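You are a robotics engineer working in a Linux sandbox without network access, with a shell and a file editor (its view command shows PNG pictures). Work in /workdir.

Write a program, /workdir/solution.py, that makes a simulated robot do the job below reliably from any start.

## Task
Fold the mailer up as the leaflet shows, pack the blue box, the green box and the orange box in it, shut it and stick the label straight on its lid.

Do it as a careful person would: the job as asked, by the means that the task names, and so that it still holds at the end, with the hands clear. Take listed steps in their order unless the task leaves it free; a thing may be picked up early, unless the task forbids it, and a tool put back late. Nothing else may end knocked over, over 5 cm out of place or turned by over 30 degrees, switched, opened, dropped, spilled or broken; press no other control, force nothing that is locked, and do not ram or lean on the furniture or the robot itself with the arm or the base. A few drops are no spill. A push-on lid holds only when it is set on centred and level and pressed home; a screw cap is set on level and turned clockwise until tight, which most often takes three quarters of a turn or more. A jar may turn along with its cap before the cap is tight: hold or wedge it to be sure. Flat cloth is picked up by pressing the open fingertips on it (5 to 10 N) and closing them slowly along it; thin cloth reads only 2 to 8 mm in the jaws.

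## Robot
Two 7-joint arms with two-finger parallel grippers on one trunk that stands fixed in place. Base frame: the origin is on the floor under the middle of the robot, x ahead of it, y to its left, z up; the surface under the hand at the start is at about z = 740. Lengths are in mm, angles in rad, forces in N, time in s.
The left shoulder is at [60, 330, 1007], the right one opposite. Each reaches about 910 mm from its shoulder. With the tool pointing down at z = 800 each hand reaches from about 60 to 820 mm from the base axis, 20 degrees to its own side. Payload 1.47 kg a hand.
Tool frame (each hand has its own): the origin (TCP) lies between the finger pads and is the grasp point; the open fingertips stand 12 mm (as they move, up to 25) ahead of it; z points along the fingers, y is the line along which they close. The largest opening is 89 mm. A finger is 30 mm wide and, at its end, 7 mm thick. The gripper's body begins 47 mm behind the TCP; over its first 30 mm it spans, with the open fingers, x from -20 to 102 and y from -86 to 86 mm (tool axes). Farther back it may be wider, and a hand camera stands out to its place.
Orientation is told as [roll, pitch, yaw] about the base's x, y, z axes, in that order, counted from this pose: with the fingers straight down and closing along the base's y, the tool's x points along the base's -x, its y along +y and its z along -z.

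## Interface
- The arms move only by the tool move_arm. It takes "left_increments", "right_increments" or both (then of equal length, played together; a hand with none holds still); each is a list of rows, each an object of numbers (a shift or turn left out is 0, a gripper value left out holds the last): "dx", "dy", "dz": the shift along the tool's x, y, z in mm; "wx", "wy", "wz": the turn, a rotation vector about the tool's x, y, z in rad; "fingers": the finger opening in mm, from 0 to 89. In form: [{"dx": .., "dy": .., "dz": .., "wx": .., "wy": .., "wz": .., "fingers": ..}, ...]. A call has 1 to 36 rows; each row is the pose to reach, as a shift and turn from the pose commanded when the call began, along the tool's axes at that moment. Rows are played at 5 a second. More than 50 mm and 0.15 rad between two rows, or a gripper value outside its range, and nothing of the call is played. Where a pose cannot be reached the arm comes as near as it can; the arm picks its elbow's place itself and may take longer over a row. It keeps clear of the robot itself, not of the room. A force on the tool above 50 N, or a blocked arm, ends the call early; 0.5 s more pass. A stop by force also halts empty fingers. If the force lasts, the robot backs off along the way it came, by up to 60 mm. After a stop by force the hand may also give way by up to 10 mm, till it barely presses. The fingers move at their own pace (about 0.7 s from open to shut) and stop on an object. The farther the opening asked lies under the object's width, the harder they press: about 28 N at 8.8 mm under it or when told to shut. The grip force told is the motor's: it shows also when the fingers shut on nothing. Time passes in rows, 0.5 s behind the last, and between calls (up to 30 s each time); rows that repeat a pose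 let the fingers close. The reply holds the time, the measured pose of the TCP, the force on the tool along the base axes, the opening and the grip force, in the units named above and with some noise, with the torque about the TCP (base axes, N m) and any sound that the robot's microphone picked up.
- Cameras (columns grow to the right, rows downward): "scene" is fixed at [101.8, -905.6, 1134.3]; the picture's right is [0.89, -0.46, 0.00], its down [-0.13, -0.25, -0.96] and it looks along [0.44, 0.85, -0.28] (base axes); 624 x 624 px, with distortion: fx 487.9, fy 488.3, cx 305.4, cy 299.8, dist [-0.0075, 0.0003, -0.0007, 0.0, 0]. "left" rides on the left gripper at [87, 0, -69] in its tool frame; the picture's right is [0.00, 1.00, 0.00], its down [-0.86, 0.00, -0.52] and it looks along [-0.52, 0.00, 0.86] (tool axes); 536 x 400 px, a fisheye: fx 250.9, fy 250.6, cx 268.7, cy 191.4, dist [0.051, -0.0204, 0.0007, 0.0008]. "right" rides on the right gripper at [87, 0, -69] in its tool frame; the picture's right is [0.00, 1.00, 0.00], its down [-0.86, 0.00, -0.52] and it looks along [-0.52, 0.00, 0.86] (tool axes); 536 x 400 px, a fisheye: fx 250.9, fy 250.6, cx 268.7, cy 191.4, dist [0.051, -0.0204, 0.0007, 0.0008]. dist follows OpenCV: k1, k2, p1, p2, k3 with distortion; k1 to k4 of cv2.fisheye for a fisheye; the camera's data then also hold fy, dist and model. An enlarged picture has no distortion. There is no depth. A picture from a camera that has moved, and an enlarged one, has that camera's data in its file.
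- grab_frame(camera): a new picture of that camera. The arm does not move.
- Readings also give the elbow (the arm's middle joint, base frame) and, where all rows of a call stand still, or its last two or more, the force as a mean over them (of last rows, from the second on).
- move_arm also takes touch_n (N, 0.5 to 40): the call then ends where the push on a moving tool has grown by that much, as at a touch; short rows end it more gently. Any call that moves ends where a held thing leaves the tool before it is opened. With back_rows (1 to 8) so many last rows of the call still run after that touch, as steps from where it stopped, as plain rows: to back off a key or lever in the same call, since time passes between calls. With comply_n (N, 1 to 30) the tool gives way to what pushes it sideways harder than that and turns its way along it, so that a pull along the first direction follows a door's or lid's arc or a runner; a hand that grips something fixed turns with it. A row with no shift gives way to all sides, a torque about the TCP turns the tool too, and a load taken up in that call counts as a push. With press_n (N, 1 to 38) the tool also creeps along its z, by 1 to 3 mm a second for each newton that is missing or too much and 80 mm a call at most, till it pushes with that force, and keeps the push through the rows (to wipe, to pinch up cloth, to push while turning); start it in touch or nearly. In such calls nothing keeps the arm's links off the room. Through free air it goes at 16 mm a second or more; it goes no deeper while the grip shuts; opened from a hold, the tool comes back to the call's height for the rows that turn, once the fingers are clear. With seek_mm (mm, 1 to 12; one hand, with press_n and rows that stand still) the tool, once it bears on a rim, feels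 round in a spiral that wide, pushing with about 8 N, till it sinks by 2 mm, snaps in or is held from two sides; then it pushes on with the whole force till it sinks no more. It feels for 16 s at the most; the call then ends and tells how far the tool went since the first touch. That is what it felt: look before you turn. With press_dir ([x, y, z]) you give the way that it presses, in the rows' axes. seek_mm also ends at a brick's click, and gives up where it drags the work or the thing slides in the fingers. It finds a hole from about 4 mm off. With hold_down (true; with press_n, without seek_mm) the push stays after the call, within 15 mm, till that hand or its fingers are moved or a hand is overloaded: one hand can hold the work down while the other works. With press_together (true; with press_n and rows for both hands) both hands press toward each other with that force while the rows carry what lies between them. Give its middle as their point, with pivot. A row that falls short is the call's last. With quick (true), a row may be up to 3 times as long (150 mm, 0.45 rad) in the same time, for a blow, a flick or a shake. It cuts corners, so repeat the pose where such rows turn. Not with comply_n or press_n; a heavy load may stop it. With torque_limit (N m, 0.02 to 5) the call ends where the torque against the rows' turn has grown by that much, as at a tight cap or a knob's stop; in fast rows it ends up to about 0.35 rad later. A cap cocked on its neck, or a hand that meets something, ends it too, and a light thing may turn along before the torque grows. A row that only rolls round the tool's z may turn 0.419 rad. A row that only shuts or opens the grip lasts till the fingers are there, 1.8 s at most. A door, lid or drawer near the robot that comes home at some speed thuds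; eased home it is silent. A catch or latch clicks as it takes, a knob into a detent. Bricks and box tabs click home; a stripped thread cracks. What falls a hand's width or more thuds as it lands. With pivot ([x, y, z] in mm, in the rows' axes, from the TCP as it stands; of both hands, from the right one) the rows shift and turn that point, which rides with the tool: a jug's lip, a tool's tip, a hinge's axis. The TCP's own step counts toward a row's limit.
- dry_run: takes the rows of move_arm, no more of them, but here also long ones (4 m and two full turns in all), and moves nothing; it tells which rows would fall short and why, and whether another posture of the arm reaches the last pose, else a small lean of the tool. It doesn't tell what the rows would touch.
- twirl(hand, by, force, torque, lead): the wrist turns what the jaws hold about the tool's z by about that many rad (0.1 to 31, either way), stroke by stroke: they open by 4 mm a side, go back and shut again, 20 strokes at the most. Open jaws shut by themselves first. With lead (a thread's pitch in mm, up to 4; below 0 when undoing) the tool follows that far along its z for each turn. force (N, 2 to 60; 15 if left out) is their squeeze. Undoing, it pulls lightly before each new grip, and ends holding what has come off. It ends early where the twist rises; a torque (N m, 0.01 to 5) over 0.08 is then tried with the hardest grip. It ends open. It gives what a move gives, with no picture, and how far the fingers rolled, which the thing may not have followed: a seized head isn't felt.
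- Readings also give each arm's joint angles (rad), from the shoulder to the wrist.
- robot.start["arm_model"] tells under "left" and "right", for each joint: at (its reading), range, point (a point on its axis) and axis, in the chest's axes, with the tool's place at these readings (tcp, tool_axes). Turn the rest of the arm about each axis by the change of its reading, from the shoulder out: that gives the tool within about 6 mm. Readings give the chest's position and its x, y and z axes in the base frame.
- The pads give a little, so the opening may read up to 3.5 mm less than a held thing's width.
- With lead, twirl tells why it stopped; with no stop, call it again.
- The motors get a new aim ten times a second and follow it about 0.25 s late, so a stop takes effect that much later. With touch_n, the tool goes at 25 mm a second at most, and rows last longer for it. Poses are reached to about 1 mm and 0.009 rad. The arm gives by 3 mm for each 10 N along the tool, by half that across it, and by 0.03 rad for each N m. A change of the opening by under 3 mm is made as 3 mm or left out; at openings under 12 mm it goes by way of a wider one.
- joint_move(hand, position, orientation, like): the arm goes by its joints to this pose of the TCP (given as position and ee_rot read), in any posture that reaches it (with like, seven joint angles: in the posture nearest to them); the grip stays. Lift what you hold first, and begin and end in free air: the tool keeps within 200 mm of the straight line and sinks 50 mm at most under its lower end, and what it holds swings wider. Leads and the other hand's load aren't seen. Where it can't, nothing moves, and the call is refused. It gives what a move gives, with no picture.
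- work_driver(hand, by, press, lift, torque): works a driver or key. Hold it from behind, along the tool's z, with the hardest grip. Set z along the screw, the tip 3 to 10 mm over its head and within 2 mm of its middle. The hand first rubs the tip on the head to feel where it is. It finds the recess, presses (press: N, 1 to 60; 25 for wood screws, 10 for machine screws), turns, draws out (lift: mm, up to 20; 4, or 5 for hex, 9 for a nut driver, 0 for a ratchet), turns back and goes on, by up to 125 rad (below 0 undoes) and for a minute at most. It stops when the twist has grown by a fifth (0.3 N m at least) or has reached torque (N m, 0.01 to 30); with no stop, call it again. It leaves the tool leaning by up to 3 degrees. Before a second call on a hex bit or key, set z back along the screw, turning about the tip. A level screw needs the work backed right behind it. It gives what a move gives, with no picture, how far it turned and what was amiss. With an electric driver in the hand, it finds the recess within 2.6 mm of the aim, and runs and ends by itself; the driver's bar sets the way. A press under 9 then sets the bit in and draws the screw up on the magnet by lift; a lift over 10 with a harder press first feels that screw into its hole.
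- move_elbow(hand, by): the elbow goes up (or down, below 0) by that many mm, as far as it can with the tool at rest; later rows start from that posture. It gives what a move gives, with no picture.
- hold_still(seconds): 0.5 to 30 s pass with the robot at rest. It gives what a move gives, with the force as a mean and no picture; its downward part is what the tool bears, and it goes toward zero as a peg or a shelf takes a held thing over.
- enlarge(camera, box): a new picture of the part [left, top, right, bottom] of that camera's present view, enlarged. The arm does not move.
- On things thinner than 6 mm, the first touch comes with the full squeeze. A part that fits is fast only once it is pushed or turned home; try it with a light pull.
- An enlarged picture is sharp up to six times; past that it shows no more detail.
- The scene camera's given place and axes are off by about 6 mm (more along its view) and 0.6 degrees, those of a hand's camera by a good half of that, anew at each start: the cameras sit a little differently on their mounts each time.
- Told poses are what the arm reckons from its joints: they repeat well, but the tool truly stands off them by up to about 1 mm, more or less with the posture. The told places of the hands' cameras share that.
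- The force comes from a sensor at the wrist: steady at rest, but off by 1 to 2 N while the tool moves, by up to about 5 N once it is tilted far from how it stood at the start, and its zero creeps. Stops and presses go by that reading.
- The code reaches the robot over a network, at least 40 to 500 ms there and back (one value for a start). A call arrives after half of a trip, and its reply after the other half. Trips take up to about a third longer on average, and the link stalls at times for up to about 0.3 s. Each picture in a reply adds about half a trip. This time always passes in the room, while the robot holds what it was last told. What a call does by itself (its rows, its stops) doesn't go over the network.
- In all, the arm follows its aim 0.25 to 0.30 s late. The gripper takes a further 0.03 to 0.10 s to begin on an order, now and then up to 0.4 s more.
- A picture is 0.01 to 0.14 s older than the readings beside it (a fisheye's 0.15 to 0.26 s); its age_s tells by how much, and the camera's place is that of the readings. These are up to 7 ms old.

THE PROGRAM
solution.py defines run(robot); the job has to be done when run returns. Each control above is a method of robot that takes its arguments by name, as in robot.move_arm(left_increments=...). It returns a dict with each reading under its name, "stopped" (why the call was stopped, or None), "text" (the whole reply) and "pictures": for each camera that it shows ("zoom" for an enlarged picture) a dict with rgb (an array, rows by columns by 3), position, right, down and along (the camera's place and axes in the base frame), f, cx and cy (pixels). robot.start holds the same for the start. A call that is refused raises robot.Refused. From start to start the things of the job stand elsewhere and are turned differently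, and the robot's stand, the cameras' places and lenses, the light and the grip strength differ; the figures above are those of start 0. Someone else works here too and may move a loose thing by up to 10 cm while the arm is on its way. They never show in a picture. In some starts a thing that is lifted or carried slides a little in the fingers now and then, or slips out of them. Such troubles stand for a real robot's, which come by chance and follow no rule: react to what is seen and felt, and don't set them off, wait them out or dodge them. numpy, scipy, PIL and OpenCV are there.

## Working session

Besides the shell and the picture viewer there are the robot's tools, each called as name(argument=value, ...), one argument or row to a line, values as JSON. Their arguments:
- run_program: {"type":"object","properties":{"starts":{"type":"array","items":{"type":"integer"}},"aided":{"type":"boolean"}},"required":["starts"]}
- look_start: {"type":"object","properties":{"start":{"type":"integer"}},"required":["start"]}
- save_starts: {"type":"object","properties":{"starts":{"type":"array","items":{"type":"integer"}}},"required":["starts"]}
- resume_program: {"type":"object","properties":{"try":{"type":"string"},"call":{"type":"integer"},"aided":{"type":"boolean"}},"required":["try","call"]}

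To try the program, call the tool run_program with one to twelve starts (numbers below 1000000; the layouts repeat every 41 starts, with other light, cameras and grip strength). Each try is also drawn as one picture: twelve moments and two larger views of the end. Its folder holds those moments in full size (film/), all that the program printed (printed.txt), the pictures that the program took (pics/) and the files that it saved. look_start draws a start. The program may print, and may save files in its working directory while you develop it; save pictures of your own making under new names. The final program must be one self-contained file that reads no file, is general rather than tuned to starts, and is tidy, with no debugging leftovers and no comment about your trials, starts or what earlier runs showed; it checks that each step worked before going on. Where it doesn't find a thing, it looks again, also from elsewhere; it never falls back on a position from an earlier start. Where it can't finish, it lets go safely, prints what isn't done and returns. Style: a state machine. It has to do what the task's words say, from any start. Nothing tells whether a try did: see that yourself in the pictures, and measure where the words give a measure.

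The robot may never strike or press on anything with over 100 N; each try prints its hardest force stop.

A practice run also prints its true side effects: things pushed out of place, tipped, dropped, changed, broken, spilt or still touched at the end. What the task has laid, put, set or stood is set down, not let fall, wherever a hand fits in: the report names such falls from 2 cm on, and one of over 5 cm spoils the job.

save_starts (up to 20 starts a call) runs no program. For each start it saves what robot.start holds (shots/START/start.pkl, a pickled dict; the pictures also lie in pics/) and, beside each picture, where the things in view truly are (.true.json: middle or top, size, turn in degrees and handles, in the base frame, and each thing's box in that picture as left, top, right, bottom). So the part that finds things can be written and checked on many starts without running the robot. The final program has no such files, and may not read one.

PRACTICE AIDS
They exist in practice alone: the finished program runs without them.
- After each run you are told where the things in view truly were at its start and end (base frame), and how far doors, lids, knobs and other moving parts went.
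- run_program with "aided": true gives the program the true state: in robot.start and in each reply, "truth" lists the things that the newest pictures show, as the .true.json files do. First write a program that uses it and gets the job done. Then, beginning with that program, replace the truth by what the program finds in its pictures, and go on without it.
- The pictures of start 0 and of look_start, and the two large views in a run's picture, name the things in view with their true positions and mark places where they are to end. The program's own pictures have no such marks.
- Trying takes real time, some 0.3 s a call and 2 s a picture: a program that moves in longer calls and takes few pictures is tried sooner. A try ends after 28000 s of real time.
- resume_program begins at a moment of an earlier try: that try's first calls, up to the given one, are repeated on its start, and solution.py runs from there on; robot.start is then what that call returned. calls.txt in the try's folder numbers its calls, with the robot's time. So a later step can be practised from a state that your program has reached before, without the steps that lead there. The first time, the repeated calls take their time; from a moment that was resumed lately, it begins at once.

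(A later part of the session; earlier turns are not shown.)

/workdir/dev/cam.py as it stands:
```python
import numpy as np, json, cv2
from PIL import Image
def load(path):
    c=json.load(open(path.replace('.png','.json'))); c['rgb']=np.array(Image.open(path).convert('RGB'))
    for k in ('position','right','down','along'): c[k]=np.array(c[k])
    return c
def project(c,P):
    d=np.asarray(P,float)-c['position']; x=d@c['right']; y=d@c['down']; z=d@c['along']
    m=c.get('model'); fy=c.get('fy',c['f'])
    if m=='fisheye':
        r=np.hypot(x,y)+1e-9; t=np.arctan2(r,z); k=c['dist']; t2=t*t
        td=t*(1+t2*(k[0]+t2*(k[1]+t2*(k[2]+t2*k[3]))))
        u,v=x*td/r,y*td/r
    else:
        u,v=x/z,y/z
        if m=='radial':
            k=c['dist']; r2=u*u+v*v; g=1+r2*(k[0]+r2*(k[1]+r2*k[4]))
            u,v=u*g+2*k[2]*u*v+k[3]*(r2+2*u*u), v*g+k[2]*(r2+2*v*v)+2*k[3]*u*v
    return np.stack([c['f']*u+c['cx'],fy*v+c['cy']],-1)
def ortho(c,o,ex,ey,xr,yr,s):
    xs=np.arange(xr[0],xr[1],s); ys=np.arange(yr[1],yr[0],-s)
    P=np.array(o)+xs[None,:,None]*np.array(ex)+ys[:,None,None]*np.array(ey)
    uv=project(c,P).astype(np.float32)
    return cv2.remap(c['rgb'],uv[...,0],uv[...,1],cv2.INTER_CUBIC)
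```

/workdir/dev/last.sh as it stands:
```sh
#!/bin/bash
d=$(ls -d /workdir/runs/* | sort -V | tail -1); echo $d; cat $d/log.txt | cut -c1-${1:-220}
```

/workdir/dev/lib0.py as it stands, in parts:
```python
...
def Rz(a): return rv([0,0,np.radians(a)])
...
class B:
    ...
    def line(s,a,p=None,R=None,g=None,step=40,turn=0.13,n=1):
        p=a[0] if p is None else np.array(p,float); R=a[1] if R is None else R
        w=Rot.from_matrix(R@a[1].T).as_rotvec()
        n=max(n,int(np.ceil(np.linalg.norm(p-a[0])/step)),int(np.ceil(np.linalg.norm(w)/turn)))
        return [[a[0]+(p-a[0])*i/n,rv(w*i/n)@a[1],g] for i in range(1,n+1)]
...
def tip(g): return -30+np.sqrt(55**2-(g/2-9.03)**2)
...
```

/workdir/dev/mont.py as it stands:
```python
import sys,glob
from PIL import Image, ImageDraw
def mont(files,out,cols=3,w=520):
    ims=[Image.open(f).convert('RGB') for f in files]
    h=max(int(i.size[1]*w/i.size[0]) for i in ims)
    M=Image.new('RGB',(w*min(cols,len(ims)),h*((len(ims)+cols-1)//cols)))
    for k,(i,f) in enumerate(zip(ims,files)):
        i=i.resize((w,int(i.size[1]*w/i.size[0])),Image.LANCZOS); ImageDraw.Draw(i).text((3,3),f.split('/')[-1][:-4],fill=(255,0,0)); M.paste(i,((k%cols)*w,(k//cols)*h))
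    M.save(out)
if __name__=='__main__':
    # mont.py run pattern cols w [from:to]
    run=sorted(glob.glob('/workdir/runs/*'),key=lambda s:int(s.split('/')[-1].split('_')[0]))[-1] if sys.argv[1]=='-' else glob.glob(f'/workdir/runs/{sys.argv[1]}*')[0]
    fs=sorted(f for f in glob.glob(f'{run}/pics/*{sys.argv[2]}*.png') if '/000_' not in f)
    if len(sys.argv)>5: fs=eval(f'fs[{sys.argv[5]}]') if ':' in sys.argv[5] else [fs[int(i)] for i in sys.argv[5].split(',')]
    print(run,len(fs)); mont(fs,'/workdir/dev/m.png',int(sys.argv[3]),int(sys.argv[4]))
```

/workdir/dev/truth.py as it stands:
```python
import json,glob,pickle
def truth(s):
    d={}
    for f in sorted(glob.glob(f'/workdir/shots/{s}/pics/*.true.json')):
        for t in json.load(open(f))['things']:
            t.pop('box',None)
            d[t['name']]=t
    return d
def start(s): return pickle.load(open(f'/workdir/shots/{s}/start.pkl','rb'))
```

```bash
cd /workdir; dev/last.sh; python3 dev/mont.py - zoom 4 300
```

```text
/workdir/runs/010_start12
hold l #4 p [-27.1, 35.6, 29.9] err [0.0, 0.0, 0.0] F [-8.1, -12.6, 37.0] g 0.0
table r #7 p [44.6, -94.3, 20.5] err [0.0, 0.0, 0.0] F [0.1, -0.2, -0.1] g 70.1 stopped in row 6 (right hand): the force on the to
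-0.5847900818841936
7 r #9 p [45.0, -86.4, 19.9] err [0.0, -4.7, -0.1] F [0.1, -7.5, 3.7] g 72.0
(2, 4) r #10 p [45.7, -86.1, 21.9] err [0.7, -4.6, -2.6] F [-0.8, -6.7, -0.4] g 71.7
(6, 8) r #11 p [46.0, -85.8, 26.3] err [1.0, -4.8, -2.6] F [-1.0, -6.3, -1.2] g 71.0
(10, 12) r #12 p [46.4, -84.6, 29.8] err [1.4, -4.4, -3.5] F [0.3, -6.6, -1.2] g 71.0
(14, 16) r #13 p [46.5, -83.7, 34.0] err [1.5, -4.5, -3.6] F [0.1, -6.3, -1.8] g 71.0
(18, 20) r #14 p [45.8, -78.3, 41.6] err [0.8, -0.5, -0.3] F [-0.1, 0.0, 0.0] g 70.1
 {} [[435.0, 19.0, 741.0], -86.0, 0]
10 r #18 p [44.6, -84.5, 19.7] err [-0.4, -5.8, -0.3] F [-0.3, -9.0, 3.5] g 72.3
(2, 4) r #19 p [45.1, -84.1, 22.0] err [0.1, -5.5, -2.3] F [-1.1, -8.4, -0.4] g 71.7
(6, 8) r #20 p [45.7, -83.6, 25.6] err [0.7, -5.5, -2.9] F [-1.5, -7.6, -1.1] g 71.7
(10, 12) r #21 p [45.9, -82.4, 30.0] err [0.9, -5.1, -2.7] F [0.3, -8.1, -1.2] g 71.7
(14, 16) r #22 p [45.9, -81.9, 33.7] err [0.9, -5.6, -3.1] F [0.4, -7.8, -1.3] g 71.7
(18, 20) r #23 p [46.2, -80.7, 36.9] err [1.2, -5.7, -4.0] F [0.5, -8.1, -1.6] g 71.7
 {'front wall': 14.0} [[437.0, 18.0, 741.0], -86.0, 0]
(25, 10) r #25 p [46.4, -81.1, 46.5] err [1.4, -5.6, -3.0] F [0.5, -8.9, -1.1] g 72.0
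(30, 15) r #26 p [46.3, -81.0, 54.6] err [1.3, -4.9, -2.7] F [0.8, -8.1, -0.9] g 72.0
 {'front wall': 22.8} [[437.0, 18.0, 741.0], -86.0, 0]
(35, 20) r #28 p [46.1, -81.1, 61.6] err [1.1, -4.9, -2.3] F [1.2, -7.9, -0.5] g 72.0
(40, 25) r #29 p [45.8, -80.7, 67.8] err [0.8, -5.4, -1.6] F [1.5, -10.6, 1.7] g 73.0
 {'front wall': 29.0} [[437.0, 18.0, 741.0], -86.0, 0]
30 r #31 p [45.3, -90.0, 63.7] err [0.3, -0.4, 0.3] F [0.0, 0.1, 0.0] g 70.1
 {'front wall': 9.1} [[437.0, 18.0, 741.0], -86.0, 0]
20 r #33 p [45.3, -94.6, 52.1] err [0.3, 0.4, 0.4] F [0.2, -0.1, 0.1] g 70.1
 {'front wall': 9.1} [[438.0, 18.0, 741.0], -86.0, 0]
12 r #35 p [45.7, -106.8, 44.1] err [0.7, -0.2, 0.4] F [0.4, -0.0, -0.1] g 70.1
 {'front wall': 9.1} [[438.0, 18.0, 741.0], -86.0, 0]
 {'front wall': 9.1} [[438.0, 18.0, 741.0], -86.0, 0]
/workdir/runs/010_start12 8
```

View /workdir/dev/m.png

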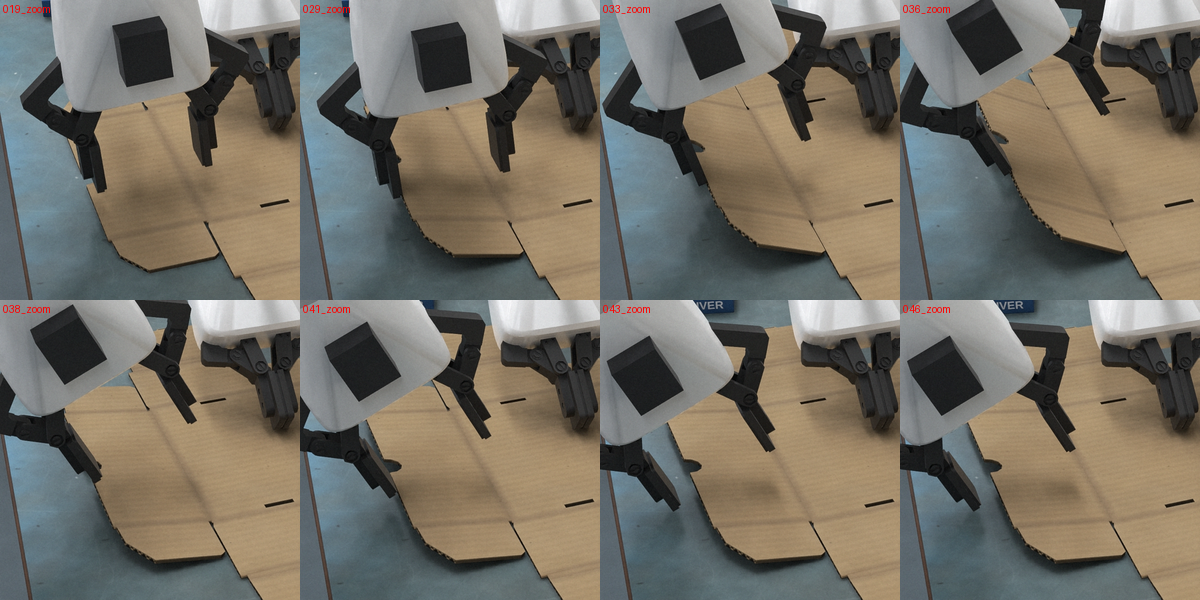

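```bash
cd /workdir
cd dev; python3 -c "
from cam import *
from truth import *
ims=[]
for s in (0,8,17,20,23,25,27,36,37,10):
  st=start(s); acc=[]
  for cn in ('right','left'):
    c=st['pictures'][cn]
    acc.append(ortho(c,[0,0,740],[0,-1,0],[1,0,0],(-650,650),(50,1000),3.3))
  im=acc[0].copy(); w=im.shape[1]; k=int((650-150)/3.3); im[:,:k]=acc[1][:,:k]
  for x in range(100,1000,100): cv2.line(im,(w//2-4,int((1000-x)/3.3)),(w//2+4,int((1000-x)/3.3)),(255,0,0) if x!=400 else (255,255,0),1)
  cv2.putText(im,str(s),(5,20),0,0.7,(255,0,0),2)
  ims.append(im)
ims+= [ims[0]*0]*2
Image.fromarray(np.vstack([np.hstack(ims[i:i+4]) for i in (0,4,8)])).save('m.png')
"
```

```text
(no output)
```

View /workdir/dev/m.png

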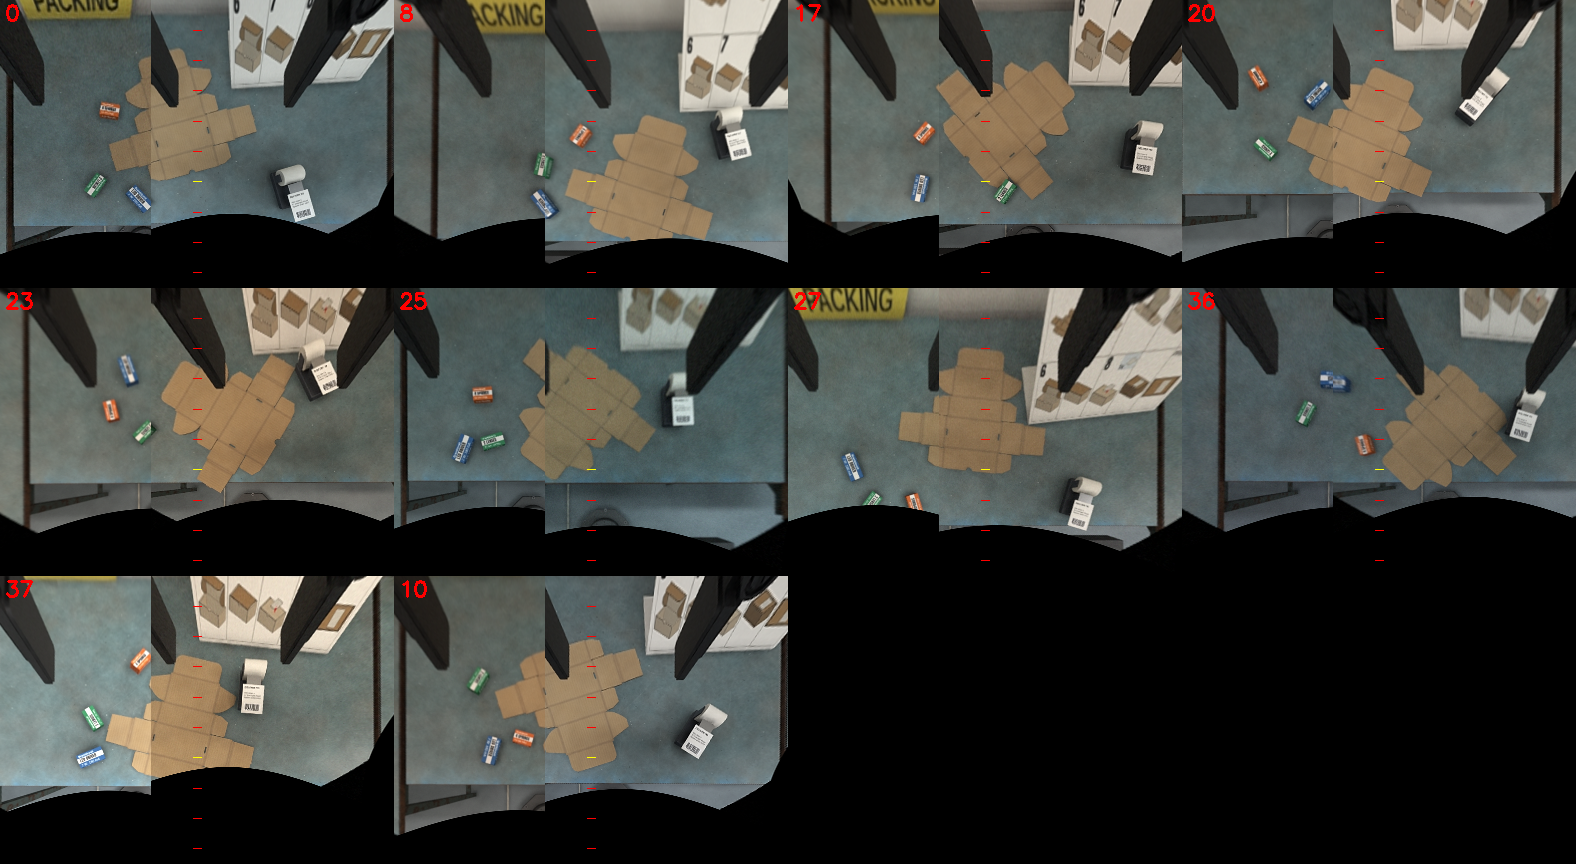

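```bash
cd /workdir; cat > dev/lib1.py <<'EOF'
import numpy as np, cv2, builtins
from scipy.spatial.transform import Rotation as Rot
_log=open('log.txt','w')
def print(*a): builtins.print(*a,file=_log,flush=True)
R0=np.diag([-1.,1,-1])
def rv(v): return Rot.from_rotvec(v).as_matrix()
def Rz(a): return rv([0,0,np.radians(a)])
def Rx(a): return rv([np.radians(a),0,0])
def Ry(a): return rv([0,np.radians(a),0])
def A(*v): return np.array(v,float)
def sin(a): return np.sin(np.radians(a))
def cos(a): return np.cos(np.radians(a))
def tip(g): return -30+np.sqrt(55**2-(g/2-9.03)**2)
def r1(v): return np.round(v,1).tolist()
def project(c,P):
    d=np.asarray(P,float)-c['position']; x=d@c['right']; y=d@c['down']; z=d@c['along']
    return np.stack([c['f']*x/z+c['cx'],c['f']*y/z+c['cy']],-1)
def aim(cam,lx=0,ly=0): return Rx(-ly)@Ry(lx)@Rz(cam)@R0
def P(point,R,g=0,toward=None,off=None):
    """pose in the mailer frame: fingertip middle (or the tip of the pad on side `toward`) at point"""
    loc=A(0,0,tip(g))
    if toward is not None: loc[1]=np.sign(R[:,1]@A(*toward))*g/2
    if off is not None: loc=loc+off
    return (A(*point)-R@loc,R,g)
S=np.diag([-1.,1,1])
def mir(q,s=-1): return q if s>0 else (S@q[0],S@q[1]@np.diag([1.,-1,1]),q[2])
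class B:
    def __init__(s,robot,n=0):
        s.r=robot; s.last=robot.start; s.cmd={}; s.truth={}; s.n=n; s.k={}; s.Rm=np.eye(3); s.c=np.zeros(3); s.scene=None
        if 'left_position' not in s.last: s.last=robot.hold_still(seconds=0.5); s.n+=1
        for h in ('left','right'): s.cmd[h]=(s.pos(h),s.rot(h),s.last[h+'_finger_gap']); s.k[h]=2
        s.tr(robot.start); s.scene=(robot.start.get('pictures') or {}).get('scene')
    def tr(s,r):
        s.seen=[]
        for t in r.get('truth') or []: s.truth[t['name']]=t; s.seen.append(t['name'])
    def frame(s,c=None,yaw=None):
        if c is None: m=s.truth['mailer']; c=m['centre']; yaw=m['yaw']
        s.c=A(c[0],c[1],740); s.Rm=Rz(yaw); s.yaw=yaw
    def pos(s,h): return np.array(s.last[h+'_position'])
    def rot(s,h): return Rot.from_euler('xyz',s.last[h+'_ee_rot']).as_matrix()@R0
    def F(s,h): return s.Rm.T@np.array(s.last[h+'_contact_force'])
    def loc(s,p): return s.Rm.T@(p-s.c)
    def at(s,h): q=s.cmd[h]; return (s.loc(q[0]),s.Rm.T@q[1],q[2])
    def tippos(s,h,toward=None):
        R=s.Rm.T@s.rot(h); g=s.last[h+'_finger_gap']; return s.loc(s.pos(h))-P((0,0,0),R,g,toward)[0]
    def dense(s,paths,step,turn):
        n=max(len(v) for v in paths.values()); out={h:[] for h in paths}; cur={h:s.cmd[h] for h in paths}
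        for i in range(n):
            nx={}
            for h,v in paths.items():
                q=v[min(i,len(v)-1)]; nx[h]=(s.c+s.Rm@q[0],s.Rm@q[1],q[2])
            w={h:Rot.from_matrix(nx[h][1]@cur[h][1].T).as_rotvec() for h in paths}
            m=max(max(1,int(np.ceil(np.linalg.norm(nx[h][0]-cur[h][0])/step-1e-6)),int(np.ceil(np.linalg.norm(w[h])/turn))) for h in paths)
            for h in paths:
                a,b=cur[h],nx[h]
                out[h]+=[(a[0]+(b[0]-a[0])*j/m,rv(w[h]*j/m)@a[1],b[2]) for j in range(1,m+1)]
            cur=nx
        return out
    def play(s,paths,step=40,turn=0.13,**o):
        paths=s.dense(paths,step,turn); n=len(next(iter(paths.values())))
        if 'press_dir' in o: o['press_dir']=[float(x) for x in s.cmd[next(iter(paths))][1].T@s.Rm@A(*o['press_dir'])]
        for k in range(0,n,36):
            kw={}
            for h,v in paths.items():
                p0,Rc,_=s.cmd[h]; rows=[]
                for p,R,g in v[k:k+36]:
                    d=Rc.T@(p-p0); w=Rot.from_matrix(Rc.T@R).as_rotvec()
                    row=dict(zip(('dx','dy','dz','wx','wy','wz'),map(float,(*d,*w))))
                    row['fingers']=float(np.clip(g,0,89)); rows.append(row)
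                kw[h+'_increments']=rows
            s.last=s.r.move_arm(**kw,**o); s.n+=1
            for h,v in paths.items():
                s.cmd[h]=v[k:k+36][-1]
                e=s.pos(h)-s.cmd[h][0]; w=Rot.from_matrix(s.rot(h)@s.cmd[h][1].T).as_rotvec()
                if s.last['stopped'] or 'press_n' in o or s.note():
                    if s.note() and 'as was asked' not in str(s.last['stopped']): print('NOTE #%d'%s.n,h,r1(e),r1(np.degrees(w)),s.last[h+'_joint angles'],s.note())
                    s.cmd[h]=(s.pos(h),s.rot(h),s.cmd[h][2]); s.k[h]=0
                elif np.linalg.norm(s.F(h))<1.0:
                    s.k[h]+=1; a=1/min(s.k[h],12)
                    if np.linalg.norm(e)>4 or np.linalg.norm(w)>0.05: print('OFF #%d'%s.n,h,r1(e),r1(np.degrees(w)),s.last[h+'_joint angles']); a=1; s.k[h]=1
                    s.cmd[h]=(s.cmd[h][0]+a*e,rv(a*w)@s.cmd[h][1],s.cmd[h][2])
            if s.last['stopped']: break
        return s.last
    def note(s): return [l for l in s.last['text'].split('\n') if l and not l.startswith(('left_','right_','chest','time_s','left joints','right joints'))]
    def go(s,h,*qs,**o): return s.play({h:list(qs)},**o)
    def by(s,h,d,g=None,**o):
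        q=s.at(h); return s.go(h,(q[0]+A(*d),q[1],q[2] if g is None else g),**o)
    def grip(s,h,g): q=s.at(h); return s.go(h,*[(q[0],q[1],g)]*3)
    def hold(s,h,q,n=30):
        s.go(h,(q[0]+A(0,0,60),q[1],q[2]),(q[0]+A(0,0,6),q[1],q[2]))
        s.go(h,*[s.at(h)]*5,press_n=n,press_dir=(0,0,-1),hold_down=True); s.show(h,'hold')
    def show(s,h,tag=''):
        print(tag,h[0],'#%d'%s.n,'tip',r1(s.tippos(h)),'err',r1(s.Rm.T@(s.pos(h)-s.cmd[h][0])),'F',r1(s.F(h)),'g',s.last[h+'_finger_gap'],*[n[:50] for n in s.note()])
    def zoom(s,p=(0,0,50),half=170,tag=''):
        p=s.c+s.Rm@A(*p)
        if s.scene is None: s.scene=s.grab('scene')
        u=project(s.scene,p); hh=min(300,half*s.scene['f']/((p-s.scene['position'])@s.scene['along']))
        u=np.clip(u,hh,623-hh)
        r=s.r.enlarge(camera='scene',box=[int(u[0]-hh),int(u[1]-hh),int(u[0]+hh),int(u[1]+hh)]); s.n+=1; s.tr(r); s.angles(tag); return r['pictures']['zoom']
    def grab(s,c):
        r=s.r.grab_frame(camera=c); s.n+=1; s.tr(r); return r['pictures'][c]
    def angles(s,tag=''):
        sh=lambda n:''.join(w[0] for w in n.split()[1:]) if n!='mailer lid' else 'lid'
        m=s.truth.get('mailer')
        print('   @',tag,'#%d'%s.n,' '.join('%s=%.0f'%(sh(n),s.truth[n]['now']) for n in sorted(s.seen) if 'now' in s.truth[n] and abs(s.truth[n]['now'])>0.7), (m['centre'],m['yaw'],m['tilt']) if 'mailer' in s.seen else '')
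    def table(s,h,q):
        s.go(h,(q[0]+A(0,0,60),q[1],q[2]),(q[0]+A(0,0,5),q[1],q[2]))
        s.go(h,(q[0]-A(0,0,4),q[1],q[2]),step=1.5,touch_n=1.5); z=s.loc(s.pos(h))[2]-q[0][2]; print('table',h,round(z,2)); return z
EOF
cat > dev/e3.py <<'EOF'
def run(robot):
    b=B(robot); b.frame()
    b.go('left',P((-250,0,250),aim(90),89))
    for cam in (90-30,-30):
        b.go('right',P((120,0,90),aim(cam),70)); b.zoom((120,0,190),150)
        b.grip('right',0); b.zoom((120,0,140),80)
    b.go('right',P((0,0,60),aim(90),89),P((0,0,8),aim(90),89))
    b.go('right',*[b.at('right')]*4,press_n=5); b.show('right')
    q=b.at('right')
    b.go('right',*[(q[0]+A(-5*i,-2*i,0),Rz(-0.3*i)@q[1],89) for i in range(1,11)],press_n=5); b.show('right'); print(b.last['right_torque']); b.zoom()
    q=b.at('right')
    b.go('right',*[(q[0],Rz(-2*i)@q[1],89) for i in range(1,11)],press_n=5); b.show('right'); print(b.last['right_torque']); b.zoom()
    q=b.at('right')
    b.go('right',*[(q[0],Rz(2*i)@q[1],89) for i in range(1,11)],press_n=12); b.show('right'); print(b.last['right_torque']); b.zoom()
    b.by('right',(0,0,60))
EOF
cat dev/lib1.py dev/e3.py > solution.py
```

```text
(no output)
```

run_program(
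  starts=[12],
  aided=true,
)

```text
start 12: the program ran to its end; ended at 29 s after 18 calls; force stops 0; side effects: none; picture: runs/011_start12/film.png
truly, at the start (base frame, mm): mailer middle [434.0, 20.0, 741.0], turned -87.0 degrees; blue box middle [360.0, 339.0, 748.0], turned -10.0 degrees; mailer inside top [438.0, 20.0, 743.0], turned -87.0 degrees; green box middle [389.0, 405.0, 748.0], turned 3.0 degrees; orange box middle [527.0, 235.0, 748.0], turned -66.0 degrees; label middle [474.0, -331.0, 800.0], turned -63.0 degrees; mailer left inner wall middle [422.0, 225.0, 741.0], turned to -0.0 degrees (shut 90.0, open 0.0); mailer left wall top middle [424.0, 187.0, 741.0], turned to -0.0 degrees (shut 90.0, open 0.0); mailer left outer wall middle [427.0, 149.0, 741.0], turned to -0.0 degrees (shut 90.0, open 0.0); mailer left back ear middle [513.0, 137.0, 741.0], turned to 0.0 degrees (shut 90.0, open 0.0); mailer left front ear middle [342.0, 128.0, 741.0], turned to -0.0 degrees (shut 90.0, open 0.0); mailer left lid wing middle [599.0, 137.0, 741.0], turned to 0.0 degrees (shut 90.0, open 0.0); mailer right front ear middle [354.0, -98.0, 741.0], turned to -0.0 degrees (shut 90.0, open 0.0); mailer right outer wall middle [441.0, -109.0, 741.0], turned to -0.0 degrees (shut 90.0, open 0.0); mailer back wall middle [521.0, 25.0, 741.0], turned to -0.0 degrees (shut 90.0, open 0.0); mailer front wall middle [347.0, 15.0, 741.0], turned to 0.0 degrees (shut 90.0, open 0.0)
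truly, at the end (base frame, mm): mailer middle [433.0, 20.0, 742.0], turned -87.0 degrees; blue box middle [360.0, 339.0, 748.0], turned -10.0 degrees; mailer inside top [437.0, 20.0, 743.0], turned -87.0 degrees; green box middle [389.0, 405.0, 748.0], turned 3.0 degrees; orange box middle [527.0, 235.0, 748.0], turned -66.0 degrees; label middle [474.0, -331.0, 800.0], turned -63.0 degrees; mailer left outer wall middle [426.0, 149.0, 741.0], turned to -0.0 degrees (shut 90.0, open 0.0); mailer front wall middle [347.0, 15.0, 742.0], turned to 0.0 degrees (shut 90.0, open 0.0); mailer left front ear middle [342.0, 128.0, 742.0], turned to 0.0 degrees (shut 90.0, open 0.0); mailer left wall top middle [424.0, 188.0, 741.0], turned to 0.0 degrees (shut 90.0, open 0.0); mailer back wall middle [521.0, 25.0, 742.0], turned to -0.0 degrees (shut 90.0, open 0.0); mailer left back ear middle [513.0, 137.0, 742.0], turned to 0.0 degrees (shut 90.0, open 0.0); mailer left inner wall middle [422.0, 225.0, 741.0], turned to -0.0 degrees (shut 90.0, open 0.0); mailer right front ear middle [354.0, -97.0, 742.0], turned to 0.0 degrees (shut 90.0, open 0.0); mailer right outer wall middle [440.0, -109.0, 742.0], turned to 0.0 degrees (shut 90.0, open 0.0); mailer right back ear middle [525.0, -88.0, 742.0], turned to 0.0 degrees (shut 90.0, open 0.0)
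truly, parts that move: mailer left inner wall turns from 90 (shut) to 0 (open) degrees: -0 at the start, -0 to -0 on the way, -0 at the end; mailer left wall top turns from 90 (shut) to 0 (open) degrees: -0 at the start, -0 to -0 on the way, 0 at the end; mailer left outer wall turns from 90 (shut) to 0 (open) degrees: -0 at the start, -0 to -0 on the way, -0 at the end; mailer left back ear turns from 90 (shut) to 0 (open) degrees: 0 at the start, 0 to 0 on the way, 0 at the end; mailer left front ear turns from 90 (shut) to 0 (open) degrees: -0 at the start, -0 to -0 on the way, 0 at the end; mailer left lid wing turns from 90 (shut) to 0 (open) degrees: 0 at the start, 0 to 0 on the way, 0 at the end; mailer right front ear turns from 90 (shut) to 0 (open) degrees: -0 at the start, -0 to -0 on the way, 0 at the end; mailer right outer wall turns from 90 (shut) to 0 (open) degrees: -0 at the start, -0 to -0 on the way, 0 at the end
```

```bash
cd /workdir; dev/last.sh; cd dev; python3 -c "
from cam import *
import glob
fs=sorted(glob.glob(sorted(glob.glob('../runs/*'))[-1]+'/pics/*zoom.png'))[:4]
a=np.radians(-87); ims=[]
for k,f in enumerate(fs):
    P=np.array([434+120*np.cos(a),20+120*np.sin(a),830+(24.25 if k%2 else 18.5)]); P[2]=830+18.5
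    c=load(f); v=P-c['position']; v[2]=0; v/=np.linalg.norm(v); e=np.array([v[1],-v[0],0]); print(np.degrees(np.arctan2(v[1],v[0])))
    if k%2: xr,yr,s=(-80,80),(-40,120),0.4
    else: xr,yr,s=(-140,140),(-40,240),0.7
    im=ortho(c,P,e,[0,0,1],xr,yr,s); im=(255*(im/255.)**0.6).astype(np.uint8)
    for x in range(-200,241,20):
        for y in range(-200,241,20): cv2.circle(im,(int((x-xr[0])/s),int((yr[1]-y)/s)),1,(255,0,0) if x and y else (0,255,0),-1)
    ims.append(im[:400,:400])
Image.fromarray(np.hstack(ims)).save('m.png')
"
```

```text
/workdir/runs/011_start12
   @  #3  ([434.0, 20.0, 741.0], -87.0, 0)
   @  #5  ([434.0, 20.0, 741.0], -87.0, 0)
   @  #7  ([434.0, 20.0, 741.0], -87.0, 0)
   @  #9  ([434.0, 20.0, 741.0], -87.0, 0)
 r #11 tip [-0.3, 0.0, 2.7] err [0.0, 0.0, 0.0] F [0.6, -1.3, 5.3] g 89.3
 r #12 tip [-49.8, -19.4, 2.6] err [0.0, 0.0, 0.0] F [2.6, 1.2, 4.9] g 89.3
[-0.13, 0.03, 0.07]
   @  #13  ([434.0, 20.0, 741.0], -87.0, 0)
 r #14 tip [-51.0, -19.8, 2.7] err [0.0, 0.0, 0.0] F [0.7, 0.1, 4.1] g 89.0
[-0.03, 0.0, 0.12]
   @  #15  ([433.0, 20.0, 741.0], -87.0, 0)
 r #16 tip [-53.3, -17.3, 1.3] err [0.0, 0.0, 0.0] F [0.3, 0.3, 11.1] g 90.9
[0.08, -0.02, -0.28]
   @  #17  ([433.0, 20.0, 741.0], -87.0, 0)
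NOTE #18 right [-2.8, -2.3, -8.0] [-0.5, 0.3, 0.6] [0.614, 0.436, 0.25, 1.977, -0.148, 0.745, -2.192] ['stopped in row 2 (right hand): the held thing left the tool; the commanded pose is now the measured one']
76.62082421866877
76.62082421866877
76.62082421866877
76.62082421866877
```

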